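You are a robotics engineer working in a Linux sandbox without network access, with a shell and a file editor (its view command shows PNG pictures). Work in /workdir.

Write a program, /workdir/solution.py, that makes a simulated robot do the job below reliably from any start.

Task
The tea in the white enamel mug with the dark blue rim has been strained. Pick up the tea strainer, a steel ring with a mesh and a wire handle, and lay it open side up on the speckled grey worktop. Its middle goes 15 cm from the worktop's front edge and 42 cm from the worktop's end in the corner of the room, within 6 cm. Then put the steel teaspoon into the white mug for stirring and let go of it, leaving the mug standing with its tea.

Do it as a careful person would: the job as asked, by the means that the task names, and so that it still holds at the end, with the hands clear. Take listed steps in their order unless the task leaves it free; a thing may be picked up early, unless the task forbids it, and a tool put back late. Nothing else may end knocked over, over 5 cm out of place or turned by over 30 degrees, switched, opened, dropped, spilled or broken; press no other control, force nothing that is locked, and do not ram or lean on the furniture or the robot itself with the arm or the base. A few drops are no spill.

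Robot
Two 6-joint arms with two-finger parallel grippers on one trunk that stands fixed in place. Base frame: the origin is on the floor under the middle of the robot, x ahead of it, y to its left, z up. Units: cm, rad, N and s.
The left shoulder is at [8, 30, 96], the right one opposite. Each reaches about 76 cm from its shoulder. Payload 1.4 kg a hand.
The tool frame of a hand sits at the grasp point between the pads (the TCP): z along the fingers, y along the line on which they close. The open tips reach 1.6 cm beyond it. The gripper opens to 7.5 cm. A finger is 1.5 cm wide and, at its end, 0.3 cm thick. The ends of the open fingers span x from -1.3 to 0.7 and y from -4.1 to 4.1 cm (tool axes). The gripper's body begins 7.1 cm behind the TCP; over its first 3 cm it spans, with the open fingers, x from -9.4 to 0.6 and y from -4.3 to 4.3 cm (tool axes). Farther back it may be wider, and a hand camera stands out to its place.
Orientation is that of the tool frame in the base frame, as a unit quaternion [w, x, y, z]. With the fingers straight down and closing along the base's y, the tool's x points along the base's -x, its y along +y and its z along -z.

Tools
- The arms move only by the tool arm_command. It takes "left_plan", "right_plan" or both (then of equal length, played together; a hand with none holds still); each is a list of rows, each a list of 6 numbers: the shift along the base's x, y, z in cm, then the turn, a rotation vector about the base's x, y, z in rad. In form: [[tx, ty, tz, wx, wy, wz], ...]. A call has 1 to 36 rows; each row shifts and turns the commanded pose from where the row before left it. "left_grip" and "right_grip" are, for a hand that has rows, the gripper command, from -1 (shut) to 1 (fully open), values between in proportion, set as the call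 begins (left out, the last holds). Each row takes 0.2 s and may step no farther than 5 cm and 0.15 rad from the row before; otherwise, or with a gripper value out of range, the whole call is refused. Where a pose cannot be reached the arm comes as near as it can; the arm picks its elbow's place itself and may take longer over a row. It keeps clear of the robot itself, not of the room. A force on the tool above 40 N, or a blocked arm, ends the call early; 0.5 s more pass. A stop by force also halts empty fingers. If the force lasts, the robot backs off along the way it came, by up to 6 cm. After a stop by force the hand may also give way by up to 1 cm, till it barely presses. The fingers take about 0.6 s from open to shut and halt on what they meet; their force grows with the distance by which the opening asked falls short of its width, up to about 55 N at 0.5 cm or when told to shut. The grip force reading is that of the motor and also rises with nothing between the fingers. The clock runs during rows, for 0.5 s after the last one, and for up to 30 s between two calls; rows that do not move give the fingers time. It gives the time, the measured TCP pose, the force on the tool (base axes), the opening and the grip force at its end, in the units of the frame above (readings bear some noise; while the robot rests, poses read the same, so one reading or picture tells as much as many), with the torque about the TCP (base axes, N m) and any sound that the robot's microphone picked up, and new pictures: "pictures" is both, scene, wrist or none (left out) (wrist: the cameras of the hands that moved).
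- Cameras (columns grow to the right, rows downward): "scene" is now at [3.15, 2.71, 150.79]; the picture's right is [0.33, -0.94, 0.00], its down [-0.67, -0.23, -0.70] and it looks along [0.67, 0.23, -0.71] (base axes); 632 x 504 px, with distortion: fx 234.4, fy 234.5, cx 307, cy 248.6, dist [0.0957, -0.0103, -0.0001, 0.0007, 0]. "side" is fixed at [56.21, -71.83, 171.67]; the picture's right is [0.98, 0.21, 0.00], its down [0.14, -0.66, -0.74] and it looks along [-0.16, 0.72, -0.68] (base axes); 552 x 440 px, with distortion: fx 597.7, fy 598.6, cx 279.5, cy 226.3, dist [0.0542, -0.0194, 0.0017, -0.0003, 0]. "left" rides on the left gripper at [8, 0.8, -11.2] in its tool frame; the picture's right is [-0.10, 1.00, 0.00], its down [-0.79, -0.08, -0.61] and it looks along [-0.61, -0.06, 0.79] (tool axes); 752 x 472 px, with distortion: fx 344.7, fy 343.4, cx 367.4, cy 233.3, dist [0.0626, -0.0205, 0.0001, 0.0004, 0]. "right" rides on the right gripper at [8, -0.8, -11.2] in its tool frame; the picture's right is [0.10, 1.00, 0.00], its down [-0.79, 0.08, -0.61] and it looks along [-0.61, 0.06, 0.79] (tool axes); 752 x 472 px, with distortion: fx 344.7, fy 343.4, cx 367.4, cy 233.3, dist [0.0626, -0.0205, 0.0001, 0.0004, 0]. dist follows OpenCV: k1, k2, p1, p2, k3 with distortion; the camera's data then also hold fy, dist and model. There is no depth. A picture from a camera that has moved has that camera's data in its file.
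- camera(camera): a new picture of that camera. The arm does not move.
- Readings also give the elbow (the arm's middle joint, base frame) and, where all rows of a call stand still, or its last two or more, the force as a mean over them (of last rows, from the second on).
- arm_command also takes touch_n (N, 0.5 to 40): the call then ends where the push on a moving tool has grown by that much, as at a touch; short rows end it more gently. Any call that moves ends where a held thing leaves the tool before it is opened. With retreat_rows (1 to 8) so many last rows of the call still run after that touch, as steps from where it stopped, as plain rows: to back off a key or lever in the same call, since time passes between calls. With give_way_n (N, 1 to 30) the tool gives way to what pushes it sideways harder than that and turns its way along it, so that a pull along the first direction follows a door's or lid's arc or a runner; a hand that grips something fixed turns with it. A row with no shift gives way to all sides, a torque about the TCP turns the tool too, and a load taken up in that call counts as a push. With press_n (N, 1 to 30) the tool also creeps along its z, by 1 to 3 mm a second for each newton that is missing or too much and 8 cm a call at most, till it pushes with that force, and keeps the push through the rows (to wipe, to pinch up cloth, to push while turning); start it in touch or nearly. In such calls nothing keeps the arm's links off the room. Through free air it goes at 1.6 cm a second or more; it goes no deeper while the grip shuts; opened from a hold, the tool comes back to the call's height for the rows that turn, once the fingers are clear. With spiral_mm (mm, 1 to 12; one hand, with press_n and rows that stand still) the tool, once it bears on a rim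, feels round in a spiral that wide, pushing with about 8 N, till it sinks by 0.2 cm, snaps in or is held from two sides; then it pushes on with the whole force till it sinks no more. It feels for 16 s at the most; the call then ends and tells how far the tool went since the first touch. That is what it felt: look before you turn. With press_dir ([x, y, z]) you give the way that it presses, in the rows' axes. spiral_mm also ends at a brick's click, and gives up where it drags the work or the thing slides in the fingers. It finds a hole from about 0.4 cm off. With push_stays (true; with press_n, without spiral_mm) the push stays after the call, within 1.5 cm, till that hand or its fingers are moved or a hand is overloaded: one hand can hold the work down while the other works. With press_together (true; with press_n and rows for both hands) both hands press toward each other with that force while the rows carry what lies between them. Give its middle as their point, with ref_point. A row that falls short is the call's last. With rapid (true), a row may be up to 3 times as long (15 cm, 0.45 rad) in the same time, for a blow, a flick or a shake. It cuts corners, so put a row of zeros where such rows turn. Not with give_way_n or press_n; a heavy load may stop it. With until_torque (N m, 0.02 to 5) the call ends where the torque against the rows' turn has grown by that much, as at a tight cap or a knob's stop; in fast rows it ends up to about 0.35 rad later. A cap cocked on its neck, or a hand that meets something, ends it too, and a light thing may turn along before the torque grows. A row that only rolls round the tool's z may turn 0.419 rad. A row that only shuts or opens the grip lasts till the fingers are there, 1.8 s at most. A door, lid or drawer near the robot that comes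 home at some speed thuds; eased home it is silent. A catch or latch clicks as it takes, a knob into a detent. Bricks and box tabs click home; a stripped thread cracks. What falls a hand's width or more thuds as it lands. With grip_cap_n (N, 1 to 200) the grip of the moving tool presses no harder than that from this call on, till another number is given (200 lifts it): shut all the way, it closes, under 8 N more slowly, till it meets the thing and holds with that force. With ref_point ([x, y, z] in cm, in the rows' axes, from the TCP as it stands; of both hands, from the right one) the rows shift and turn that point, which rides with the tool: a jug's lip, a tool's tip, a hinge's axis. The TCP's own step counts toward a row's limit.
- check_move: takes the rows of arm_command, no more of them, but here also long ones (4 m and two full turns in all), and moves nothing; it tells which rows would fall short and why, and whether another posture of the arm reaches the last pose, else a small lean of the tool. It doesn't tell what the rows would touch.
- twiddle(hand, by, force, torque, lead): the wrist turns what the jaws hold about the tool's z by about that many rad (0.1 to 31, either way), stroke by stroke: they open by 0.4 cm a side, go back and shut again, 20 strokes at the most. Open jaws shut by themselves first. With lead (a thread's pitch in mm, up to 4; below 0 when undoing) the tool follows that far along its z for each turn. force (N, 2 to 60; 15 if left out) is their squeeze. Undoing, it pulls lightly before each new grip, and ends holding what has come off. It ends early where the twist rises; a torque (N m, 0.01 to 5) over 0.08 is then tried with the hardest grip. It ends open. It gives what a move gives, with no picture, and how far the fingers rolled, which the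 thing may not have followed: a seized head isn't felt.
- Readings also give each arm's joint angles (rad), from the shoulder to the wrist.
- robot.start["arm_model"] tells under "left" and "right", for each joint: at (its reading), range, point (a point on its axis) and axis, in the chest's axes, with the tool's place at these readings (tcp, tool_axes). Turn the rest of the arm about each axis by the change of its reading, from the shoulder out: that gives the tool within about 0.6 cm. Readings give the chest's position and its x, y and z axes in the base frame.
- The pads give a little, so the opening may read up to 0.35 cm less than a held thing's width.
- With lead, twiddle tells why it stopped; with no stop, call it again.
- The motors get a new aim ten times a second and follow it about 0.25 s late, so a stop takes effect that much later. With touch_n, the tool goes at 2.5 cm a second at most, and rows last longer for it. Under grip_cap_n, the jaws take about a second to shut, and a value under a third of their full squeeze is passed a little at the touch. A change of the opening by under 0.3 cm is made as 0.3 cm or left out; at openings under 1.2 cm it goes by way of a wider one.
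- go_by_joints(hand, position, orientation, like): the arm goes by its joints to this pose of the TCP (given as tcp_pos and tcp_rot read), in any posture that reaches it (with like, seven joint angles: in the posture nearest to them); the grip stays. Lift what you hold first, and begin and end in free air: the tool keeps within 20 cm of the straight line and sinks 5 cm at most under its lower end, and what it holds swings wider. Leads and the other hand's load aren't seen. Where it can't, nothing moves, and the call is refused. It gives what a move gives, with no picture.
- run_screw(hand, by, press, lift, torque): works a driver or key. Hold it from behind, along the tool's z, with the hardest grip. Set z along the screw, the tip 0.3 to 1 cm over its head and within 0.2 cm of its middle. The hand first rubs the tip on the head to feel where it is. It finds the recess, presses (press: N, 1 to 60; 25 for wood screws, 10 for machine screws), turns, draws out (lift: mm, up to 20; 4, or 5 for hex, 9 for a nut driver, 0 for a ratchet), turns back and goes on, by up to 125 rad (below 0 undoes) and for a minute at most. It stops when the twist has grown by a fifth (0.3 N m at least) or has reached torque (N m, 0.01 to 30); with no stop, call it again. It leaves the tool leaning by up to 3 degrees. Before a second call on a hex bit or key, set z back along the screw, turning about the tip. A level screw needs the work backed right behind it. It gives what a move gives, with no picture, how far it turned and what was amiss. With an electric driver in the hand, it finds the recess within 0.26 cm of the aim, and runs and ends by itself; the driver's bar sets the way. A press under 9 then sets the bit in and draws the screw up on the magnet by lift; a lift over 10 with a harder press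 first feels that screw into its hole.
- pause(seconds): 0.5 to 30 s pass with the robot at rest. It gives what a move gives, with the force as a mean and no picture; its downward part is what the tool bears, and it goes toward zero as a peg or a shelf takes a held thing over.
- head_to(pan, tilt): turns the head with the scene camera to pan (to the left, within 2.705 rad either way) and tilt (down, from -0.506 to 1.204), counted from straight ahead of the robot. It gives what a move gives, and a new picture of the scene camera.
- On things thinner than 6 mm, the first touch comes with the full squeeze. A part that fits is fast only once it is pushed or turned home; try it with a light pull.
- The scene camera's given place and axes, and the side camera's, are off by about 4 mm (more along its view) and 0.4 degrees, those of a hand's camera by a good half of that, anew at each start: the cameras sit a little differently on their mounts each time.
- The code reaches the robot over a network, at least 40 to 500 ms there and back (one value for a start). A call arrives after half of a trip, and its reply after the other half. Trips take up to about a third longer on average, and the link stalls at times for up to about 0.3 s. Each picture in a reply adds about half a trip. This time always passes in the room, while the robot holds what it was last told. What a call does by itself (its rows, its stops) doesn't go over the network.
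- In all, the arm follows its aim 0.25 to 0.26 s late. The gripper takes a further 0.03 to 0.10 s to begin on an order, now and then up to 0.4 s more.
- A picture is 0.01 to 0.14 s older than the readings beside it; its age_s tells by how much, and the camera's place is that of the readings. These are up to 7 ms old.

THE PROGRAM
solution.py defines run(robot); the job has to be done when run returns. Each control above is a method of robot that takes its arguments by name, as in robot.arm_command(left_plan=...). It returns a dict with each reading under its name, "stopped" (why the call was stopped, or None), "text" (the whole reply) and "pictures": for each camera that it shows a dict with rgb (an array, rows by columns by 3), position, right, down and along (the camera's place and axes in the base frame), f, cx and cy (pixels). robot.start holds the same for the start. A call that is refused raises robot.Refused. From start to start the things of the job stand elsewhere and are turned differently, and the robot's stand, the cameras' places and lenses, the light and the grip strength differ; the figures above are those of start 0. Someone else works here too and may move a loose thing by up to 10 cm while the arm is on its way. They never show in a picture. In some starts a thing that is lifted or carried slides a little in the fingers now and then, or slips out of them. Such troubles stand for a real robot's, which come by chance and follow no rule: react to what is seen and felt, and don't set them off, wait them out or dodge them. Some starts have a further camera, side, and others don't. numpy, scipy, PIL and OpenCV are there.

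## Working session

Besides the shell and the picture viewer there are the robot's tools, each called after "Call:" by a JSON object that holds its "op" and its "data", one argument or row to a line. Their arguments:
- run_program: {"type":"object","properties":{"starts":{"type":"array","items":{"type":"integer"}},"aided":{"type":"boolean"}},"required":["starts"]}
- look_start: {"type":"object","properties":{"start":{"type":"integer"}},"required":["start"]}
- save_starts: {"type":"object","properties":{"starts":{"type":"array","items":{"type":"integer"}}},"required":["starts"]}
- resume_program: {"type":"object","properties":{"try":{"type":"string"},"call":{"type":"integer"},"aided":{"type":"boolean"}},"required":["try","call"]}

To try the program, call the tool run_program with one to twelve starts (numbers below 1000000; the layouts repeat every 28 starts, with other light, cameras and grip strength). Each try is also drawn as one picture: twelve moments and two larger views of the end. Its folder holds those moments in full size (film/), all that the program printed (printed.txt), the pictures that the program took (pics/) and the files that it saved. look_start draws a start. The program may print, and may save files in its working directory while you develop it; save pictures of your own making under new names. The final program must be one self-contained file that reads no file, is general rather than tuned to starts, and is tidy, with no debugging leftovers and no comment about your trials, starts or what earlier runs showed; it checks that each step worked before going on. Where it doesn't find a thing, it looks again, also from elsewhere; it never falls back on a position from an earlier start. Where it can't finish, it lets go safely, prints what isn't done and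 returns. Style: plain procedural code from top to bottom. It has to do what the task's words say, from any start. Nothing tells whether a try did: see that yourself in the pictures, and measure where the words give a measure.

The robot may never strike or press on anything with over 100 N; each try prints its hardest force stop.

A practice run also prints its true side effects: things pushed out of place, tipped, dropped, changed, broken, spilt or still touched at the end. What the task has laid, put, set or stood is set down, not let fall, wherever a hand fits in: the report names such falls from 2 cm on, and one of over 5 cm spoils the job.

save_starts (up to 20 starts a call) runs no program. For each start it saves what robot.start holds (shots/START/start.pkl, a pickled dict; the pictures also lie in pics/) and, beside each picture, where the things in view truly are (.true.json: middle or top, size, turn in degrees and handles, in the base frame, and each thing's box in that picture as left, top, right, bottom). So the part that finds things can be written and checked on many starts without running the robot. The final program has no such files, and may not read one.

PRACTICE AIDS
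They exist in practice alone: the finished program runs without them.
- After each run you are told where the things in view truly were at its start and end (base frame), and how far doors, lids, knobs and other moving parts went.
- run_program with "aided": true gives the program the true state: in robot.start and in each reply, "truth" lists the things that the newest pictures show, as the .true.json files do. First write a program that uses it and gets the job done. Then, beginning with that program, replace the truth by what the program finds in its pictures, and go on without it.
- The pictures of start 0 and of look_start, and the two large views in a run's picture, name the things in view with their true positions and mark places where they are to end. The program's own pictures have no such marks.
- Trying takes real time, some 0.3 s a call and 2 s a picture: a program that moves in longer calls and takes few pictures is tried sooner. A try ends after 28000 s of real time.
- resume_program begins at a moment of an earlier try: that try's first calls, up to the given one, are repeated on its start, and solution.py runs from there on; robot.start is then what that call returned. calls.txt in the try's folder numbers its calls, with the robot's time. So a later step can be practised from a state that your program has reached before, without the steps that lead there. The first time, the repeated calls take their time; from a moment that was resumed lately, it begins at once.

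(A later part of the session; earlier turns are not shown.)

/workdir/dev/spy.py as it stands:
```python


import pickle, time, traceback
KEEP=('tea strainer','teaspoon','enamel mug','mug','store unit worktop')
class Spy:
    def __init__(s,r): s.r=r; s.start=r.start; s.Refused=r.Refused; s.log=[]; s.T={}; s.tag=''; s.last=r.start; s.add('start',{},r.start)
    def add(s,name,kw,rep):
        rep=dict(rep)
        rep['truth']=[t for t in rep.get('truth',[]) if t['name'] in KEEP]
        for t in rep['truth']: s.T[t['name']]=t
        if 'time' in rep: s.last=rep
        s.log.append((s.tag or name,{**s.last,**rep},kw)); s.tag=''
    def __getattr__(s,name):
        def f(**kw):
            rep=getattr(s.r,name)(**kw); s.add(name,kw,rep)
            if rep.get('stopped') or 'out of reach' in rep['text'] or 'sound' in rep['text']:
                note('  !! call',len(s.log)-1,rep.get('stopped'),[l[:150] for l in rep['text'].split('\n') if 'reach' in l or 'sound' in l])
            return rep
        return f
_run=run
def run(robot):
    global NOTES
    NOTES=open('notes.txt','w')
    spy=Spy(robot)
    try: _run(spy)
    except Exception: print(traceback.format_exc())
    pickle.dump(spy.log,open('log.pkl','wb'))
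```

```bash
cd /workdir && wc -l src/*.py && cat src/25_find.py
```

```text
  365 src/10_head.py
  236 src/20_see.py
  203 src/25_find.py
  245 src/30_plan.py
  407 src/40_flow.py
 1456 total


# ---------------------------------------------------------------- finding the things

def find_edges(view):
    """The worktop's front edge, over the green doors, and its end, a dark line along the left wall; or None."""
    x = np.arange(22, 75, 0.1)
    green = np.median(seen_at(view, view["tint"][..., 1], x, np.arange(-15, 15, 0.3)[:, None], WORKTOP - SLAB), 0)
    drop = sum(-width * ndimage.gaussian_filter1d(green, width, order=1) for width in (4, 30))
    front = x[np.argmax(drop)]
    y = np.arange(45, 90, 0.1)
    light = seen_at(view, view["light"], front + np.arange(12, 46, 0.3)[:, None], y, WORKTOP)
    darker = np.median(-ndimage.gaussian_filter(light, (6, 2.5), order=(0, 1)), 0)
    wall = np.median(light[:, 70:] - light[:, 5:-65], 0)
    line = np.maximum(darker[:-70], 0) * wall
    note('edges', drop.max(), line.max() * 1e3, np.max(line * (np.abs(y[:-70] - y[np.argmax(line)]) > 2)) * 1e3) #DEV
    return (front, y[np.argmax(line)] - 0.4) if drop.max() > 0.02 and line.max() > 0.001 else None


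def coloured(view):
    """Where a view shows sizeable patches of colour."""
    return np.linalg.norm(broadly(view["tint"], 15), axis=-1) > 0.1


def work_area(job):
    """The lowest and the highest x, y and heading for a thing in the front part of the worktop."""
    return [job["front"], -40.0, -200.0], [job["front"] + FREE_DEPTH, job["end"] - 10, 200.0]


def on_worktop(values):
    x, y, yaw = values.T
    return shift(x, y, WORKTOP) @ turn("z", yaw)


def find_mug(job, view, size):
    """Pose (handle along x) and match of a mug that is size times as wide, deep and tall as the enamel one."""
    eye, stretch = view["eye"], np.diag([*size, 1])

    def facing(values):
        x, y, _ = values.T
        return shift(x, y, WORKTOP) @ turn("z", np.degrees(np.arctan2(eye[1] - y, eye[0] - x))) @ stretch

    body = mug_outline(np.array([50.0, 0, eye[2] - WORKTOP]))
    (x, y, _), score = best_of(lambda values: match(view, body, facing(values)), *work_area(job), 40000)
    poses = shift(x, y, WORKTOP) @ turn("z", np.arange(-180, 180, 4.0))
    return poses[np.argmax(match(view, mug_handle_outline(), poses @ stretch))], score


def blueness(view):
    return np.clip(view["tint"][..., 2] - view["tint"][..., 0], 0.2, 1.0)


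def find_enamel_mug(job, view):
    mug, score = find_mug(job, {**view, "hidden": view["hidden"] | grown(blueness(view) > 0.5, 3)}, (1, 1, 1))
    note('mug', score) #DEV
    return mug if score > 0.22 else None


def map_grid():
    return np.indices(MAP_SHAPE) * MAP_STEP + MAP_CORNER[:, None, None]


def footprint(pose, balls):
    """A map of the distance from some balls, seen from above."""
    x, y = map_grid()
    return np.min([np.hypot(x - centre[0], y - centre[1]) - radius
                   for centre, radius in zip(at(pose, balls[:, :3]), balls[:, 3])], 0)


def map_worktop(job, view):
    """Notes the worktop's edges, the mugs and the other obstacles from a view of the head. False if they don't show."""
    if "mug" not in job:
        edges = find_edges(view)
        if edges is None:
            return False
        job["front"], job["end"] = edges
    mug = find_enamel_mug(job, view)
    if mug is None:
        return False
    blue, blue_score = find_mug(job, {**view, "light": blueness(view)}, BLUE_MUG_SIZE)
    x, y = map_grid()
    job["mug"], job["mugs"] = mug, [mug]
    job.setdefault("expected", mug[:2, 3])
    job["clutter"] = [(22.0, job["front"] + FREE_DEPTH - x), (7.3, footprint(mug, MUG_BALLS[1:]))]
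    if blue_score > 0.14:
        job["mugs"].append(blue @ np.diag([*BLUE_MUG_SIZE, 1]))
        job["clutter"].append((MUG_HEIGHT * BLUE_MUG_SIZE[2], footprint(blue, MUG_BALLS)))
    flat = seen_at(view, coloured(view) * (1 - grown(without_mugs(job, view)["hidden"], 4)), x, y, WORKTOP + 0.5)
    flat[(x < job["front"] + 1) | (y > job["end"] - 3)] = 0
    if flat.any():
        job["clutter"].append((1.0, MAP_STEP * (ndimage.distance_transform_edt(flat == 0)
                                                - ndimage.distance_transform_edt(flat))))
    return True


def without_mugs(job, view):
    view = copy_of(view)
    for mug in job["mugs"]:
        hide(view, at(mug, np.r_[arc(MUG_RADIUS, 0), arc(MUG_RADIUS, MUG_HEIGHT)]))
        hide(view, at(mug, flanks(mug_handle_outline(), 0.5, eye_in(view, mug))))
    return view


def bare_worktop(job, view):
    """A view that keeps only the small things on the bare worktop, and how strongly each place glints."""
    view = copy_of(view)
    rows, columns = np.indices(view["hidden"].shape)
    rays = np.stack([columns, rows, np.ones_like(rows)], -1) @ np.linalg.inv(view["matrix"][:, :3]).T
    depth = view["eye"][0] + rays[..., 0] * (view["eye"][2] - WORKTOP) / np.maximum(-rays[..., 2], 0.01) - job["front"]
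    view["hidden"][depth > FREE_DEPTH + 6] = 1
    at_the_back = view["hidden"] > 0
    view["hidden"][depth < -1.5] = 1
    if job["laid"] is not None:
        hide(view, at(job["laid"], strainer_outline(80 * UP)))
    view = without_mugs(job, view)
    ground = broadly(view["light"], 41)
    steps = cv2.morphologyEx(ground, cv2.MORPH_GRADIENT, np.ones((9, 9), np.uint8)) > 0.22
    level = np.median(seen_at(view, ground, job["front"] + np.arange(3, 30.0)[:, None], np.arange(-25, 45.0), WORKTOP))
    _, patch, sizes, _ = cv2.connectedComponentsWithStats((broadly(view["light"], 9) < level - 0.7).astype(np.uint8))
    dark = (patch > 0) & ((sizes[patch, cv2.CC_STAT_AREA] > 600) | np.isin(patch, patch[at_the_back]))
    hidden = 1 - grown(1 - grown(view["hidden"] | grown(steps | coloured(view), 3) | grown(dark, 12), 14), 14)
    detail = (view["light"] - ground) * (hidden == 0)
    unrest = np.sqrt(cv2.GaussianBlur(cv2.GaussianBlur(detail, (0, 0), 1.5) ** 2, (0, 0), 4))
    return {**view, "light": detail, "hidden": hidden, "glint": np.tanh(unrest / 0.2)}


def without_mug_outline(job, view):
    view = copy_of(view)
    hide(view, at(job["mug"], np.r_[mug_outline(eye_in(view, job["mug"])), mug_handle_outline()]), filled=False)
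    return view


def spoon_in_mug(job, view):
    """The match of the spoon's handle, coming out of the tea and leaning on the mug's rim."""
    def leaning(values):
        side, askew, slope, spin, along = values.T
        return (job["mug"] @ turn("z", side) @ shift(-4.05, 0, MUG_HEIGHT + 0.1) @ turn("z", askew) @ turn("y", slope)
                @ turn("x", spin) @ shift(along, 0, -0.3))

    edge = SPOON_SHAPE[:3, :8].T
    view, outline = without_mug_outline(job, view), strokes(np.r_[edge[::-1] * [1, -1, 1], edge], 0.4)
    rim = pixels(view, at(job["mug"], arc(MUG_RADIUS, MUG_HEIGHT))).astype(np.int32)
    brown = cv2.blur(view["tint"][..., 0] - view["tint"][..., 2], (3, 3)) > 0.2
    tea = cv2.findNonZero(cv2.fillConvexPoly(np.zeros_like(view["hidden"]), rim, 1) * brown)
    if tea is not None:
        cv2.polylines(view["hidden"], [cv2.convexHull(tea)], True, 1, 9)
    return best_of(lambda v: match(view, outline, leaning(v)), [-200, -20, 42, -200, 2.5], [200, 20, 70, 200, 5.5], 60000)[1]


def find_strainer_on_mug(job, view):
    """Pose and match of the strainer, with its handle on the mug's rim and its bowl in the mug or on the far rim."""
    def across_mug(values):
        yaw, along, aside, slope = values.T
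        slope = slope + np.interp(along, [5.0, 6.0, 7.2, 8.6], [0, 12, 20, SLOPE_ON_MUG])
        return job["mug"] @ turn("z", yaw) @ shift(-4.2, aside, MUG_HEIGHT + 0.1) @ turn("y", -slope) @ shift(along, 0, 0)

    view, outline = without_mug_outline(job, view), strainer_outline(80 * UP)
    values, score = best_of(lambda v: match(view, outline, across_mug(v)), [-200, 4, -1.5, -4], [200, 10, 1.5, 4], 60000)
    return across_mug(values), score


def search_worktop(job, thing, rate):
    """The place that rates highest for a thing, and its rating.

    Places count for less far from where it is expected, and where a close look has missed it.
    """
    def weighed(values):
        places = on_worktop(values)
        weight = np.interp(np.linalg.norm(values[:, :2] - job["expected"], axis=1), [22, 50], [1, 0.6])
        for spot in job["ruled out"]:
            weight[np.linalg.norm(at(places, thing["balls"][0, :3])[:, :2] - spot[:2], axis=1) < 2.5] *= 0.6
        return rate(places) * weight

    values, score = best_of(weighed, *work_area(job), 400000)
    return on_worktop(values), score


def strainer_at_rest():
    return shift(0, 0, BOWL_DEPTH + 0.1) @ turn("y", -SLOPE_ON_WORKTOP)


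def find_strainer(job, view):
    """The strainer's pose on the mug or on the worktop, or None."""
    if not job["set down"]:
        pose, score = find_strainer_on_mug(job, view)
        note('strainer on mug', score) #DEV
        if score > 0.14:
            return pose
    view, outline = bare_worktop(job, view), strainer_outline(80 * UP)
    place, score = search_worktop(job, STRAINER, lambda places: match(view, outline, places @ strainer_at_rest()))
    note('strainer on worktop', score, place[:2, 3], heading(place)) #DEV
    return place @ strainer_at_rest() if score > 0.16 else None


def find_spoon(job, view):
    """The spoon's pose on the worktop, found by its outline and the glint of its bowl, or None."""
    def rate(places):
        return match(view, outline, places) + 0.3 * seen_at(view, view["glint"], *at(places, [[4.8, 0, 1.0]]).T)[0]

    view, outline = bare_worktop(job, view), spoon_outline(80 * UP)
    place, score = search_worktop(job, SPOON, rate)
    note('spoon on worktop', score, place[:2, 3], heading(place)) #DEV
    return place if score > 0.33 else None
```

```bash
cd /workdir && cat dev/t20.py && cat build.sh && ls runs | tail -15
```

```text
# spoon on the worktop in head views: prints only the misses
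import lib,io,itertools
from lib import *
seen=set();n=0;S=[]
for name,cam,p,T,r in itertools.chain(pictures(['survey'],sys.argv[1],('scene',)),shots() if sys.argv[2:] else []):
    if ':' in name and (T['tea strainer']['centre'][2]>95 or T['teaspoon']['centre'][2]>95): continue
    key=(name.split(':')[:2][-1],*np.round(T['teaspoon']['centre']))
    if key in seen: continue
    seen.add(key)
    job={'laid':true_strainer(T),'ruled out':[]}
    v=mkview(cam,p,r);lib.NOTES=io.StringIO()
    if not map_worktop(job,v): print(name,'no map');continue
    lib.NOTES=io.StringIO();q=find_spoon(job,v);n+=1;S.append(float(lib.NOTES.getvalue().split()[3]))
    if q is None or np.abs(dev(true_spoon(T),q)[:2]).max()>2.5 or abs(dev(true_spoon(T),q)[5])>12:
        print(name,T['teaspoon']['centre'][:2],T['teaspoon']['yaw'],T['teaspoon']['tilt'],lib.NOTES.getvalue().strip())
print(n,np.percentile(S,[0,5,25,50]))
#!/bin/bash
cd /workdir
if [ "$1" = final ]; then cat src/*.py | grep -v '#DEV$' > solution.py; else cat src/*.py dev/aid.py dev/spy.py > solution.py; fi
python3 -c "import ast;ast.parse(open('solution.py').read())" && wc -l solution.py
012_start2
012_start22
012_start24
012_start4
014_start24
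015_start10
015_start12
015_start17
015_start23
015_start26
015_start3
015_start4
015_start6
015_start7
015_start8
```

```bash
cd /workdir && cat src/40_flow.py
```

```text
# ---------------------------------------------------------------- looking around

HEAD_POSES = [(0.15, 0.85), (0.45, 0.75), (-0.1, 0.95)]
SAG = 0.5  # how much lower than it reads a hand hangs


def head_view(job, pan, tilt):
    if job["head"] != (pan, tilt):
        job["robot"].head_to(pan=pan, tilt=tilt)
        job["head"] = (pan, tilt)
    region = np.stack(combinations([22, 100], [-50, 90], [WORKTOP - 6, WORKTOP + 9]), -1)
    job["robot"].tag = job["robot"].tag or 'survey' #DEV
    return view_of(job["robot"].camera(camera="scene")["pictures"]["scene"], 2, region)


def head_views(job):
    """Views of the head, turned one way after another, with the arms out of the way. Each renews the map."""
    for hand in HANDS:
        park(job, hand)
    for pan, tilt in HEAD_POSES:
        view = head_view(job, pan, tilt)
        if map_worktop(job, view):
            yield view


def survey(job):
    view = next(head_views(job), None)
    check(view, "the worktop and the enamel mug don't show")
    return view


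def recognise(view, thing, guess, share=1.0):
    """A thing's pose in a hand's view; the guess is off by about that share of the usual doubt."""
    doubt = thing["doubt"] * np.repeat([share, np.sqrt(share)], 3)
    poses, scores = zip(*(fit(view, outline, guess, doubt, thing["pivot"]) for outline in thing["outlines"]))
    best = np.argmax(scores) if max(scores) > 1.2 * scores[0] else 0
    pose, score = poses[best], scores[best]
    note('  see', thing['name'], share, 'score', scores, 'moved', dev(guess @ shift(*thing['pivot']), pose @ shift(*thing['pivot']))) #DEV
    check(score > thing["enough"], f"the {thing['name']} isn't where it was expected")
    return pose


def look_from(job, hand, tool):
    """A view from a hand at that tool pose, with the other hand out of the way."""
    park(job, HANDS[1 - HANDS.index(hand)])
    travel(job, hand, tool)
    job["robot"].tag = job["tag"] #DEV
    return look(job, hand)


def hand_views(job, first, spot):
    """Views round a spot from one hand after the other, each set true by where the mug is in it."""
    for aside in ([0, 0], [0, 9], [0, -9], [10, 0]):
        for hand in sorted(HANDS, key=lambda name: name != first):
            job["tag"] = 'overlook' #DEV
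            view = look_from(job, hand, plan_overlook(job, hand, spot + aside))
            error = recognise(view, MUG, job["mug"], 1.5) @ np.linalg.inv(job["mug"])
            yield {**copy_of(view), "matrix": view["matrix"] @ error, "eye": eye_in(view, error)}


def views_of_expected(job):
    return hand_views(job, "left" if job["expected"][1] > -2 else "right", job["expected"])


def locate(job, thing, find, *sources):
    """A thing's pose from the first view of these sources that shows it."""
    for views in sources:
        for view in views:
            pose = find(job, view)
            if pose is not None:
                return pose
    job["ruled out"] = []
    raise Setback(f"the {thing['name']} doesn't show in any picture")


def inspect(job, hand, thing, pose, near):
    """Brings the hand's camera over a thing and gives the thing's pose as this hand sees it."""
    job["tag"] = 'wide' #DEV
    view = look_from(job, hand, plan_look(job, hand, near, at(pose, thing["outlines"][0](80 * UP)[:, 0]), 20.0, [0]))
    if pose[2, 3] > WORKTOP + MUG_HEIGHT - 1:
        return recognise(view, thing, recognise(view, MUG, job["mug"]) @ np.linalg.inv(job["mug"]) @ pose, 0.4)
    return recognise(view, thing, shift(0, 0, SAG) @ pose)


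# ---------------------------------------------------------------- taking things and putting them down

def aimed(planned, seen, grip):
    """The tool's pose for a grip on a thing that is seen a little off its planned place and heading."""
    tool = turn("z", heading(seen) - heading(planned)) @ planned @ grip
    tool[:3, 3] = at(seen, grip[:3, 3])
    return tool


def close_in(job, hand, thing, pose, grip, opening):
    """Brings the open fingers to just short of their grip, looking on the way. Gives the thing's pose as last seen."""
    job["ruled out"].append(at(pose, thing["balls"][0, :3]))
    seen = inspect(job, hand, thing, pose, backed_off(pose @ grip, 2.5, 2.5))
    job["ruled out"], job["expected"] = [], pose[:2, 3]
    job[hand]["failed"].append(joints_for(job[hand], pose @ grip)[0])
    hover = backed_off(aimed(pose, seen, grip), 2.5, 2.5)
    if clearance(job, hand, hover, FULL_OPENING, touching=True) < 2:
        set_opening(job, hand, opening)
    travel(job, hand, hover)
    job["robot"].tag = 'hover' #DEV
    seen = recognise(look(job, hand), thing, seen, 0.55)
    set_opening(job, hand, opening)
    return seen


def as_obstacle(pose, balls):
    return [(at(pose, part[:, :3])[:, 2].max() + 1 - WORKTOP, footprint(pose, part)) for part in (balls[:3], balls[3:])]


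def above_mug(job, radius):
    """The room that a thing on or in the mug may take up, as an obstacle."""
    return [(MUG_HEIGHT + 4, footprint(job["mug"], np.array([[0, 0, 0, radius]])))]


def note_grip(job, hand, thing, pose, seen, hold):
    """Notes the hand's load, where it can be let go, and how far the hand's readings lie from what the head sees."""
    error = at(seen, hold[:3, 3]) - at(pose, hold[:3, 3])
    error[:2] *= min(0.9, 2.0 / (0.01 + np.hypot(*error[:2])))
    job[hand].update(load=held_balls(hold, thing["balls"]), rest=tool_pose(job, hand), error=shift(*error))
    job["set down"] &= thing is not STRAINER
    note('  error', error) #DEV
    job['hold'] = (thing, hold); state(job, hand, 'shut') #DEV


def holding(job, hand):
    return job[hand]["load"] is not None and opening_of(job, hand) > 0.01


def lift(job, hand, height):
    go_straight(job, hand, backed_off(job[hand]["rest"], 0.5, height), 1.0)
    state(job, hand, 'lifted') #DEV
    check(holding(job, hand), f"the {hand} hand has lost its load")
    job[hand]["failed"] = []


def let_go(job, hand, opening):
    """Opens the fingers and draws them out lengthwise before they rise, so that they take nothing along."""
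    arm = job[hand]
    state(job, hand, 'down') #DEV
    set_opening(job, hand, opening)
    arm["load"], job["expected"] = None, at(tool_pose(job, hand), arm["load"][:, :3].mean(0))[:2]
    go_straight(job, hand, backed_off(arm["aim"], 4.0, 0.6), 1.0)
    go_straight(job, hand, backed_off(arm["aim"], 0, 2.0))
    state(job, hand, 'free') #DEV


def put_down(job, hand, tool, opening):
    """Carries the load to a tool pose, feels for the worktop and lets go."""
    tool = job[hand]["error"] @ tool
    travel(job, hand, backed_off(tool, 0, 3.5), job[hand]["load"])
    state(job, hand, 'over') #DEV
    check(holding(job, hand), f"the {hand} hand has lost its load")
    job[hand]["rest"] = tool
    go_straight(job, hand, backed_off(tool, 0, 1.4), 0.8)
    touch_down(job, hand, 3.2)
    job["set down"] = True
    let_go(job, hand, opening)


def empty_hands(job):
    """After a setback, puts back what a hand still holds, and opens a hand that has lost its load."""
    for hand in HANDS:
        arm = job[hand]
        if holding(job, hand) and np.linalg.norm(tool_pose(job, hand)[:3, 3] - arm["rest"][:3, 3]) > 1:
            travel(job, hand, backed_off(arm["rest"], 0.5, 3.0), arm["load"])
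            go_straight(job, hand, arm["rest"], 0.8)
        if arm["load"] is not None:
            let_go(job, hand, min(opening_of(job, hand) + 2.2, FULL_OPENING))


# ---------------------------------------------------------------- the strainer

def locate_strainer(job):
    """The strainer's pose, and whether it has been set down and lies in its place."""
    job["laid"] = None
    strainer = locate(job, STRAINER, find_strainer, views_of_expected(job))
    job["strainer room"] = as_obstacle(strainer, STRAINER_BALLS)
    off = np.linalg.norm(at(strainer, [STRAINER_MIDDLE, 0, 0])[:2] - strainer_goal(job))
    note('  strainer off', dev(true_strainer(job['robot'].T), strainer) if job['robot'].T else '', 'laid off goal' if job["set down"] else '', off) #DEV
    if job["set down"] and off < TOLERANCE - 1:
        job["laid"] = strainer
    return strainer, job["laid"] is not None


def take_strainer(job, strainer):
    """Picks the strainer up by its handle."""
    hand, grip, hold = plan_strainer({**job, "strainer room": []}, strainer)
    seen = close_in(job, hand, STRAINER, strainer, grip, STRAINER_OPENING)
    settle(job, hand, aimed(strainer, seen, grip))
    job["robot"].tag = 'at' #DEV
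    seen = recognise(look(job, hand), STRAINER, seen, 0.25)
    set_opening(job, hand, 0, 14.0)  # a hard squeeze would snap the flat handle on edge
    _, across, up = tool_pose(job, hand)[:3, 1] @ seen[:3, :3]
    job[hand]["holds"] = hold, on_edge(hold, across * up)
    note_grip(job, hand, STRAINER, strainer, seen, hold)
    if not 0.05 < opening_of(job, hand) < 2.2:
        let_go(job, hand, STRAINER_OPENING)
        raise Setback("the fingers haven't got the strainer by its handle")
    lift(job, hand, 4.0)


def carry_strainer(job, hand):
    """Lays the held strainer in its place or, if this hold doesn't allow that, near it."""
    flat_hold, edge_hold = job[hand]["holds"]
    hold = flat_hold if opening_of(job, hand) > 0.6 else edge_hold
    job['hold'] = (STRAINER, hold) #DEV
    job[hand]["load"], job["strainer room"] = held_balls(hold, STRAINER_BALLS), []
    place, cost = plan_laying(job, hand, hold, strainer_places(job))
    if not np.isfinite(cost):
        place, cost = plan_laying(job, hand, hold, strainer_places(job, ANYWHERE))
    check(np.isfinite(cost), "the strainer can't be laid down in this grip")
    put_down(job, hand, place, STRAINER_OPENING)
    job["strainer room"] = as_obstacle(place @ np.linalg.inv(hold), STRAINER_BALLS)


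def lay_strainer(job):
    """Sees to it that the strainer lies in its place."""
    if not any(holding(job, hand) for hand in HANDS):
        empty_hands(job)
        survey(job)
        if not job["set down"]:
            job["strainer room"] = above_mug(job, 9.0)
        strainer, in_place = locate_strainer(job)
        if in_place:
            return
        take_strainer(job, strainer)
    carry_strainer(job, "left" if holding(job, "left") else "right")
    check(locate_strainer(job)[1], "the strainer doesn't lie in its place")


# ---------------------------------------------------------------- the spoon

def straddle(job, hand, thing, spoon, seen, grip):
    """Sets the fingertips on the worktop at both sides of the handle. Gives the spoon's pose as felt and seen there."""
    along = at(grip, FINGERTIP)[0]
    close_up = {**thing, "doubt": np.array([1.0, 0.4, 0.1, 4, 3, 3]), "pivot": (along, 0, 0), "enough": 0.12}
    for height, leeway in ((2.0, 0.7), (1.2, 1.0), (1.2, 1.6)):
        settle(job, hand, backed_off(aimed(spoon, seen, grip), 0, height))
        go_straight(job, hand, shift(0, 0, -0.6) @ job[hand]["aim"], 0.6)
        touch_down(job, hand, height + 2.4, 5.0)
        tool = tool_pose(job, hand)
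        tip = at(tool, FINGERTIP)
        raised = FINGERTIP_RADIUS + 0.1 + opening_of(job, hand) / 2 * abs(tool[2, 1])
        job["robot"].tag = 'at' #DEV
        seen = recognise(look(job, hand), close_up, shift(*tip) @ turn("z", heading(seen)) @ shift(-along, 0, -raised))
        miss = at(np.linalg.inv(seen), tip)[:2] - [along, 0]
        note('  miss', miss, 'over worktop', tip[2] - raised - WORKTOP) #DEV
        if np.abs(miss).max() < leeway:
            return seen
        go_straight(job, hand, backed_off(tool, 0, 1.5))
    raise Setback("the fingers don't get to the spoon's handle")


def draw_clear(job, hand):
    """Slides the gripped spoon out from beside or under a mug, if it would catch there on the way up."""
    arm = job[hand]
    way, distance, part = combinations(np.arange(0, 360, 20), [0, 2, 4, 6], [0.2, 0.5, 1.0, 1.0])
    tools = shift(*at(turn("z", way), [1, 0, 0]).T * distance * part) @ arm["rest"]
    tools[3::4] = backed_off(tools[3::4], 0.5, 3.0)
    cost = awkwardness(job, hand, tools, opening_of(job, hand), 0.3 * distance)
    gap = (gap_to_things(job, at(np.linalg.inv(arm["error"]) @ tools, arm["load"][:, :3])) - arm["load"][:, 3]).min(1)
    best = 4 * np.argmin(np.minimum(cost, 12).reshape(-1, 4).mean(1) + 6 * np.maximum(0, 1 - gap[3::4])) + 2
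    if gap[3] < 0.5:
        note('  draw clear', gap[3], way[best], distance[best], gap[best + 1]) #DEV
        go_straight(job, hand, backed_off(tools[best], 0, 0.3), 0.6)
        arm["rest"] = tools[best]


def take_spoon(job):
    """Picks the spoon up. Gives the hand, its hold and, if the spoon must be turned first, where to put it down."""
    thing = TOUCHED_SPOON if job["spoon touched"] else SPOON
    spoon = locate(job, thing, find_spoon, head_views(job), views_of_expected(job))
    job["spoon room"] = []
    hand, grip, opening, put = plan_spoon(job, spoon, 3.0 + 3.0 * job["turned"])
    seen = close_in(job, hand, thing, spoon, grip, opening)
    job["spoon hand"], job["spoon touched"] = None, True
    seen = straddle(job, hand, thing, spoon, seen, grip)

    half_width, height = (np.interp(at(grip, FINGERTIP)[0], SPOON_SHAPE[0], row) for row in SPOON_SHAPE[1:3])
    under = seen[:3, 1] * [1, 1, 0] * (height - FINGERTIP_RADIUS) * grip[2, 1] / grip[1, 1]
    set_opening(job, hand, 2 * half_width + 1.0)
    go_straight(job, hand, shift(*under - (0.1 + opening / 2 * abs(grip[2, 1])) * UP) @ job[hand]["aim"])
    hold = spoon_hold(seen, tool_pose(job, hand))
    set_opening(job, hand, 0)
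    note_grip(job, hand, thing, spoon, seen, hold)
    check(0.01 < opening_of(job, hand) < (0.95 if put is None else 3.6), "the fingers haven't got the spoon")
    job["spoon hand"] = hand
    draw_clear(job, hand)
    lift(job, hand, 3.0)
    return hand, hold, put


def check_mug(job, hand):
    """Makes sure, looking past the arm, that the mug doesn't stand somewhere else by now."""
    view = head_view(job, *job["head"])
    cube = np.stack(combinations([-1, 1], [-1, 1], [-1, 1]), -1)
    for centre, radius in zip(*arm_balls(job[hand], tool_pose(job, hand), 1.0)):
        hide(view, centre + radius * cube)
    mug = find_enamel_mug(job, view)
    check(mug is None or np.linalg.norm(mug[:3, 3] - job["mug"][:3, 3]) < 1.8, "the mug has been moved")


def dip_spoon(job):
    """Takes the spoon, turning it on the worktop first if need be, lowers it into the mug and lets go."""
    hand, hold, put = take_spoon(job)
    while put is not None:
        put_down(job, hand, put, SPOON_OPENING)
        job["turned"] += 1
        check(job["turned"] < 5, "the spoon still lies awkwardly")
        hand, hold, put = take_spoon(job)

    over, inside, cost = plan_dipping(job, hand, hold)
    note('  dip', job['dip'], 'hold', at(hold, FINGERTIP)[0]) #DEV
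    check(np.isfinite(cost), "the spoon can't be brought into the mug in this grip")
    travel(job, hand, job[hand]["error"] @ over, job[hand]["load"])
    settle(job, hand, job[hand]["error"] @ over)
    job["robot"].tag = 'over'; look(job, hand); job["robot"].tag = 'over' #DEV
    check_mug(job, hand)
    state(job, hand, 'over') #DEV
    check(holding(job, hand), f"the {hand} hand has lost its load")
    go_straight(job, hand, job[hand]["error"] @ inside, 1.0)
    let_go(job, hand, RELEASE_OPENING)


def spoon_stands_in_mug(job):
    """Whether a spoon that has been in a hand now shows in the mug, to one hand or the other."""
    if not job["spoon hand"]:
        return False
    job["spoon room"] = above_mug(job, 6.5)
    survey(job)
    for _, view in zip(HANDS, hand_views(job, job["spoon hand"], job["mug"][:2, 3])):
        score = spoon_in_mug(job, view)
        note('spoon in mug', score) #DEV
        if score > 0.2:
            return True
    return False


def stand_spoon(job):
    """Sees to it that the spoon stands in the mug."""
    empty_hands(job)
    if not spoon_stands_in_mug(job):
        dip_spoon(job)
        check(spoon_stands_in_mug(job), "the spoon doesn't show in the mug")


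# ---------------------------------------------------------------- the job

def keep_trying(job, step, times):
    """Repeats a step, from a new look each time, until it has worked. False if it doesn't."""
    for _ in range(times):
        try:
            step(job)
            return True
        except (Setback, job["robot"].Refused) as trouble:
            print("Setback:", trouble)
            note('SETBACK', len(job['robot'].log) - 1, trouble) #DEV
    return False


def lower_loads(job):
    """Sets down what the hands hold right where they are."""
    for hand in HANDS:
        if holding(job, hand):
            touch_down(job, hand, tool_pose(job, hand)[2, 3] - WORKTOP)
            let_go(job, hand, STRAINER_OPENING)


def park_both(job):
    for hand in HANDS:
        park(job, hand)


def do_steps(job):
    """Does the steps in their order. Gives what isn't done in the end, or None."""
    if not keep_trying(job, lay_strainer, 10):
        return "the strainer isn't in its place, and the spoon isn't in the mug"
    job["expected"] = job["mug"][:2, 3]
    if not keep_trying(job, stand_spoon, 12):
        return "the spoon isn't in the mug"
    job["expected"] = at(job["laid"], [STRAINER_MIDDLE, 0, 0])[:2]
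    if not keep_trying(job, lay_strainer, 6):
        return "the strainer is no longer in its place"
    return None


def run(robot):
    job = {"robot": robot, "reply": robot.start, "head": None, "ruled out": [], "strainer room": [], "spoon room": [],
           "set down": False, "laid": None, "spoon hand": None, "spoon touched": False, "turned": 0}
    for hand in HANDS:
        tool, view = tool_pose(job, hand), view_of(robot.start["pictures"][hand])
        sight = {"matrix": view["matrix"] @ tool, "eye": eye_in(view, tool), "hidden": view["hidden"]}
        job[hand] = read_arm(robot.start["arm_model"][hand], np.array(robot.start["chest position"]))
        job[hand].update(aim=tool, sight=sight, load=None, failed=[])
    undone = do_steps(job)
    if undone:
        print(f"Not done: {undone}.")
    if not keep_trying(job, empty_hands, 2):
        keep_trying(job, lower_loads, 2)
    if not keep_trying(job, park_both, 3):
        print("Not done: the hands aren't clear.")
```

```bash
cd /workdir && cat src/30_plan.py
```

```text
# ---------------------------------------------------------------- choosing grips and places

STRAINER_OPENING, SPOON_OPENING, RELEASE_OPENING = 5.0, 3.4, 2.6
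ANYWHERE = 20.0  # how far from its goal the strainer may be put down to be taken in a better grip
SPOON_NECK, SPOON_BOWL = 0.6, 4.7
SPOON_TILTS = [-30, -20, -10, 0, 10, 15, 20, 25, 30, 35, 40, 45, 50]


def backed_off(tools, back, up):
    return shift(0, 0, up) @ tools @ shift(0, 0, -back)


def gripping_cost(job, hand, tools, opening, cost):
    """Like awkwardness, for the whole way of the fingers from opening to shut."""
    worst = np.zeros(len(tools))
    for part in (1.0, 0.5, 0.0):
        worst = np.maximum(worst, awkwardness(job, hand, tools, part * opening, np.where(np.isfinite(worst), cost, np.inf)))
    return worst


def plan_look(job, hand, near, points, distance, spins):
    """A tool pose close to near from which the hand's camera looks down on points from about that distance."""
    steps = np.arange(-18, 19, 3)
    dx, dy, dz, nod, spin = combinations(steps, steps, np.arange(0, 16, 3), [-15, 0, 15, 30, 45], spins)
    tools = shift(dx, dy, dz) @ near @ turn("y", -nod) @ turn("z", spin)
    cost = np.sqrt(dx ** 2 + dy ** 2 + dz ** 2) / 15 + np.abs(nod) / 40 + np.abs(spin) / 300 + np.maximum(0, 1 - dz / 3)
    cost = awkwardness(job, hand, tools, opening_of(job, hand), cost)
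    check(np.isfinite(cost.min()), f"the {hand} hand has nowhere to look from")
    NOTE = np.c_[dx, dy, dz, nod, spin][np.isfinite(cost)] #DEV
    tools, cost = tools[np.isfinite(cost)], cost[np.isfinite(cost)]
    sight = {**job[hand]["sight"], "hidden": np.pad(job[hand]["sight"]["hidden"][30:-30, 30:-30], 30, constant_values=1)}
    hide_gripper(sight, np.eye(4), opening_of(job, hand))
    hidden = seen_at(sight, sight["hidden"], *at(np.linalg.inv(tools), points).T).mean(0)
    ray = at(tools, sight["eye"]) - points.mean(0)
    steepness = np.degrees(np.arctan2(ray[:, 2], np.hypot(ray[:, 0], ray[:, 1])))
    cost += 12 * hidden + ((np.linalg.norm(ray, axis=1) - distance) / 8) ** 2 + (np.maximum(0, 60 - steepness) / 20) ** 2
    i = np.argmin(cost); note('  look', hand, NOTE[i], 'hid', hidden[i], 'steep', steepness[i], 'dist', np.linalg.norm(ray[i]), 'cost', cost[i]) #DEV
    return tools[np.argmin(cost)]


def plan_overlook(job, hand, spot):
    """A tool pose from which the hand's camera sees both the mug and the surroundings of a spot."""
    height = np.interp(np.linalg.norm(spot - job["mug"][:2, 3]), [4, 12], [MUG_HEIGHT + 2, 1])
    x, y = spot - job[hand]["base"][:2]
    facing = shift(*spot, WORKTOP) @ turn("z", np.degrees(np.arctan2(y, x)))
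    points = np.r_[at(job["mug"], arc(MUG_RADIUS, MUG_HEIGHT)), at(facing, np.r_[arc(4, height), arc(10, height)])]
    return plan_look(job, hand, facing @ shift(-6, 0, 15) @ pointing_down(20.0), points[::2], 26.0, [-100, -60, 0, 60, 100])


def digging(tools, opening):
    """How far into the worktop the lower fingertip would be."""
    return np.maximum(0, WORKTOP + opening / 2 * np.abs(tools[:, 2, 1]) - at(tools, FINGERTIP)[:, 2])


def strainer_grip(along, flip, tilt, skew, roll):
    """The tool in the strainer's frame, with the handle between the pads."""
    return shift(along, 0, 0) @ turn("x", roll) @ turn("z", flip + skew) @ pointing_down(tilt) @ shift(0, 0, -0.3)


def on_edge(hold, side):
    """What becomes of a hold on the strainer when its flat handle snaps on edge toward that side."""
    return turn("x", np.copysign(90, side) - np.degrees(np.arctan(hold[2, 1] / hold[1, 1]))) @ hold


def strainer_goal(job):
    return np.array([job["front"] + FROM_FRONT, job["end"] - FROM_END])


def strainer_places(job, within=TOLERANCE - 1.5):
    """Poses near its goal in which the strainer may be let go, bowl on the worktop, and what speaks against each."""
    steps = np.linspace(-0.9, 0.9, 9) * within
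    dx, dy, yaw = combinations(steps, steps, np.arange(-180, 180, 15))
    goal = strainer_goal(job)
    flat = shift(goal[0] + dx, goal[1] + dy, WORKTOP + BOWL_DEPTH) @ turn("z", yaw) @ shift(-STRAINER_MIDDLE, 0, 0)
    balls = at(flat, STRAINER_BALLS[:, :3])
    gap = (gap_to_things(job, balls) - STRAINER_BALLS[:, 3]).min(1)
    ring_off = np.linalg.norm(flat[:, :2, 3] - goal, axis=1)
    cost = ((1.5 * np.hypot(dx, dy) / within) ** 2 + 0.4 * np.maximum(0, ring_off + 1 - within)
            + 3 * np.maximum(0, 1 - gap / 3.5) ** 2)
    cost[(gap < 0.8) | (np.hypot(dx, dy) > within) | (balls[..., 0].min(1) < job["front"] + 1)] = np.inf
    best = np.argsort(cost)[:500]
    return flat[best], cost[best]


def plan_laying(job, hand, hold, places):
    """The best tool pose for letting go of the strainer, and its cost."""
    flat, place_cost = places
    index, slope, roll = combinations(np.arange(len(flat)), [9, 4, 0], [-40, -25, -12, 0, 12, 25, 40])
    index = index.astype(int)
    tools = flat[index] @ turn("y", -slope) @ turn("x", roll) @ hold
    cost = place_cost[index] + (9 - slope) / 9 + (roll / 20) ** 2 + 2 * digging(tools, STRAINER_OPENING)
    cost = awkwardness(job, hand, tools, STRAINER_OPENING, cost)
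    cost = awkwardness(job, hand, backed_off(tools, 1, 4), STRAINER_OPENING, cost)
    return tools[np.argmin(cost)], cost.min()


def plan_strainer(job, strainer):
    """The hand, its pose on the strainer's handle before it shuts and its hold afterwards."""
    along, flip, tilt, skew, roll = combinations([-11.6, -10.8, -9.0, -7.0, -5.5], [0, 180], np.arange(-30, 46, 5),
                                                 np.arange(-30, 31, 10), np.r_[-60:-30:8, -28:29:4, 36:61:8])
    grips = strainer_grip(along, flip, tilt, skew, roll)
    tools = strainer @ grips
    base_cost = np.abs(skew) / 3 + (roll / 13) ** 2 + ((tilt - 20) / 40) ** 2 + 2 * digging(tools, STRAINER_OPENING)
    base_cost += np.maximum(0, along + 7) + flip / 45
    base_cost[at(tools, FINGERTIP)[:, 2] < WORKTOP + FINGERTIP_RADIUS] = np.inf
    best_cost, best = np.inf, None
    for within in (TOLERANCE - 1.5, ANYWHERE):
        places = strainer_places(job, within)
        for hand in HANDS:
            cost = gripping_cost(job, hand, tools, STRAINER_OPENING, base_cost)
            cost = awkwardness(job, hand, backed_off(tools, 2.5, 2.5), STRAINER_OPENING, cost)
            for lean in np.unique(tilt):
                i = np.argmin(np.where(tilt == lean, cost, np.inf))
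                if tilt[i] == lean and cost[i] < best_cost:
                    hold = strainer_grip(along[i], flip[i], lean, 0, roll[i])
                    likely_hold = on_edge(hold, roll[i]) if abs(roll[i]) > 30 else hold
                    total = cost[i] + plan_laying(job, hand, likely_hold, places)[1]
                    if total < best_cost:
                        best_cost, best = total, (hand, grips[i], hold)
                        NOTE = (hand, along[i], lean, skew[i], roll[i], cost[i], total, within) #DEV
        if best:
            note('strainer plan', NOTE) #DEV
            return best
    raise Setback("no grip on the strainer is within reach")


def spoon_grip(along, flip, tilt, skew=0.0, roll=0.0):
    """The tool in the lying spoon's frame, fingertips on the worktop at both sides of the handle."""
    return (shift(along, 0, FINGERTIP_RADIUS) @ turn("x", roll) @ turn("z", flip + skew) @ pointing_down(tilt)
            @ shift(*-FINGERTIP))


def spoon_grips():
    """Ways to grip the spoon, each as along, flip and tilt, its tool pose, the opening it needs and its cost.

    The handle is best. The raised neck can be reached from the side; the bowl will do where the rest is hemmed in.
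    """
    along, flip, tilt, skew, roll, width = combinations(
        [-5.8, -5.0, -3.8, -2.8, -1.2, SPOON_NECK, SPOON_BOWL], [0, 180], SPOON_TILTS, np.arange(-48, 49, 12),
        np.arange(-48, 49, 8), [SPOON_OPENING, 2.3])
    opening = np.where(along == SPOON_BOWL, width + 2 + np.abs(skew) / 50,
                       width / np.cos(np.radians(skew)) + 1.5 * np.abs(np.tan(np.radians(skew))))
    cost = np.abs(skew) / 10 + (roll / np.interp(along, [-3.3, SPOON_NECK, SPOON_BOWL], [6, 12, 8])) ** 2
    cost += SPOON_OPENING - width + 0.6 * np.maximum(0, -2.8 - along) ** 2 + 3 * (along == SPOON_BOWL)
    keep = (np.abs(roll) <= 16) | (along == SPOON_NECK)
    global NOTED; NOTED = np.c_[skew, roll, width][keep] #DEV
    return np.c_[along, flip, tilt][keep], spoon_grip(along, flip, tilt, skew, roll)[keep], opening[keep], cost[keep]


def spoon_hold(spoon, tool):
    """How the fingers hold the lying spoon once they have shut on it at this tool pose."""
    local = np.linalg.inv(spoon) @ tool
    tilt = np.degrees(np.arctan2(-tool[2, 0], -tool[2, 2]))
    return spoon_grip(at(local, FINGERTIP)[0], 180.0 * (local[1, 1] < 0), tilt)


def plan_dipping(job, hand, hold):
    """Tool poses with the spoon's bowl over the mug and down in it, and their cost."""
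    azimuth, slope, spin, height = combinations(np.arange(0, 360, 15), [52, 58, 66, 76, 88], np.arange(0, 360, 15),
                                                [0.8, 1.6, 2.4, 3.2])
    attitude = turn("z", azimuth) @ turn("y", slope) @ turn("x", spin) @ shift(*-SPOON_TIP) @ hold
    ahead = at(turn("z", azimuth), [1, 0, 0]).T / np.tan(np.radians(slope))
    x, y = job["mug"][:2, 3]
    inside = shift(x + 3.0 * ahead[0], y + 3.0 * ahead[1], WORKTOP + height) @ attitude
    over = shift(x + 0.5 * ahead[0], y + 0.5 * ahead[1], WORKTOP + MUG_HEIGHT + 2.5) @ attitude
    cost = awkwardness(job, hand, inside, RELEASE_OPENING, np.abs(slope - 64) / 15 + 2 * (height - 0.8))
    cost = awkwardness(job, hand, over, 1.0, cost)
    cost = awkwardness(job, hand, backed_off(inside, 4, 1), RELEASE_OPENING, cost)
    best = np.argmin(cost)
    job['dip'] = (azimuth[best], slope[best], spin[best], height[best], cost[best]) #DEV
    return over[best], inside[best], cost[best]


def dipping_costs(job):
    """For each hand and way of holding the spoon (along, flip, tilt) that gets it into the mug, the cost of that."""
    costs = {(hand, along, flip, tilt): plan_dipping(job, hand, spoon_grip(along, flip, tilt))[2]
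             + ((tilt - 30) / 50) ** 2 + flip / 360
             for hand in HANDS for along in (-3.8, -2.8) for flip in (0, 180) for tilt in SPOON_TILTS}
    return {way: cost for way, cost in costs.items() if np.isfinite(cost)}


def picking_cost(job, hand, tools, cost, opening=SPOON_OPENING):
    """Adds to cost what speaks against going down on the worktop at these tool poses."""
    cost = cost + 2 * np.maximum(0, job["front"] + 0.8 - at(tools, FINGERTIP)[:, 0])
    cost = gripping_cost(job, hand, tools, opening, cost)
    return awkwardness(job, hand, backed_off(tools, 2.5, 2.0), opening, cost)


def spoon_places(job, dipping):
    """Free places where the spoon would lie well for being taken to the mug, and their cost."""
    x, y, yaw = combinations(job["front"] + np.arange(3.5, 26, 2.0), np.arange(-30, 31, 2.0), np.arange(-180, 180, 15))
    places = shift(x, y, WORKTOP) @ turn("z", yaw)
    balls = at(places, SPOON_BALLS[:, :3])
    gap = np.minimum(gap_to_things(job, balls), balls[..., 0] - job["front"]) - SPOON_BALLS[:, 3]
    places, gap = places[gap.min(1) > 1.5], gap.min(1)[gap.min(1) > 1.5]
    cost = np.full(len(places), np.inf)
    for (hand, *way), onward in sorted(dipping.items(), key=lambda item: item[1]):
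        worth_it = np.where(onward < np.minimum(cost, cost.min(initial=np.inf) + 6), onward, np.inf)
        cost = np.minimum(cost, picking_cost(job, hand, places @ spoon_grip(*way), worth_it))
    cost += 2 * np.maximum(0, 1 - gap / 4.5) + 0.3 * np.maximum(0, job["front"] + 8 - places[:, 0, 3])
    best = np.argsort(cost)[:2000]
    return places[best], cost[best]


def plan_spoon(job, spoon, regrip):
    """How to take the spoon: hand, grip and opening, and a tool pose to put it down at if it must be turned first.

    regrip is the cost of taking it twice.
    """
    dipping = dipping_costs(job)
    ways, grips, opening, base_cost = spoon_grips()
    picking = {hand: picking_cost(job, hand, spoon @ grips, base_cost, opening) for hand in HANDS}
    best_cost, best = np.inf, None
    for hand in HANDS:
        cost = picking[hand] + [dipping.get((hand, *way), np.inf) for way in ways]
        i = np.argmin(cost)
        if cost[i] < best_cost:
            best_cost, best = cost[i], (hand, grips[i], opening[i], None)
            NOTE = (hand, ways[i], NOTED[i], picking[hand][i], cost[i]) #DEV
    if best_cost < regrip + min(dipping.values(), default=np.inf):
        note('spoon plan', NOTE) #DEV
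        return best
    places, place_cost = spoon_places(job, dipping)
    place_cost += 0.05 * np.linalg.norm(places[:, :2, 3] - spoon[:2, 3], axis=1)
    index, lean = combinations(np.arange(len(places)), np.arange(-45, 46, 15))
    index = index.astype(int)
    for hand in HANDS:
        tried = set()
        for i in np.argsort(picking[hand]):
            if not regrip + picking[hand][i] + place_cost.min(initial=np.inf) < best_cost:
                break
            if tuple(ways[i]) in tried:
                continue
            tried.add(tuple(ways[i]))
            tools = places[index] @ turn("x", lean) @ spoon_grip(*ways[i])
            cost = regrip + picking[hand][i] + place_cost[index] + (lean / 35) ** 2
            cost = picking_cost(job, hand, tools, np.where(cost < best_cost, cost, np.inf))
            if cost.min() < best_cost:
                best_cost, best = cost.min(), (hand, grips[i], opening[i], tools[np.argmin(cost)])
                k = np.argmin(cost); NOTE = (hand, ways[i], NOTED[i], picking[hand][i], 'to', *places[index[k], :2, 3], heading(places[index[k]]), lean[k], place_cost[index[k]], cost[k]) #DEV
    check(best, "no grip on the spoon is within reach")
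    note('spoon plan', NOTE) #DEV
    return best
```

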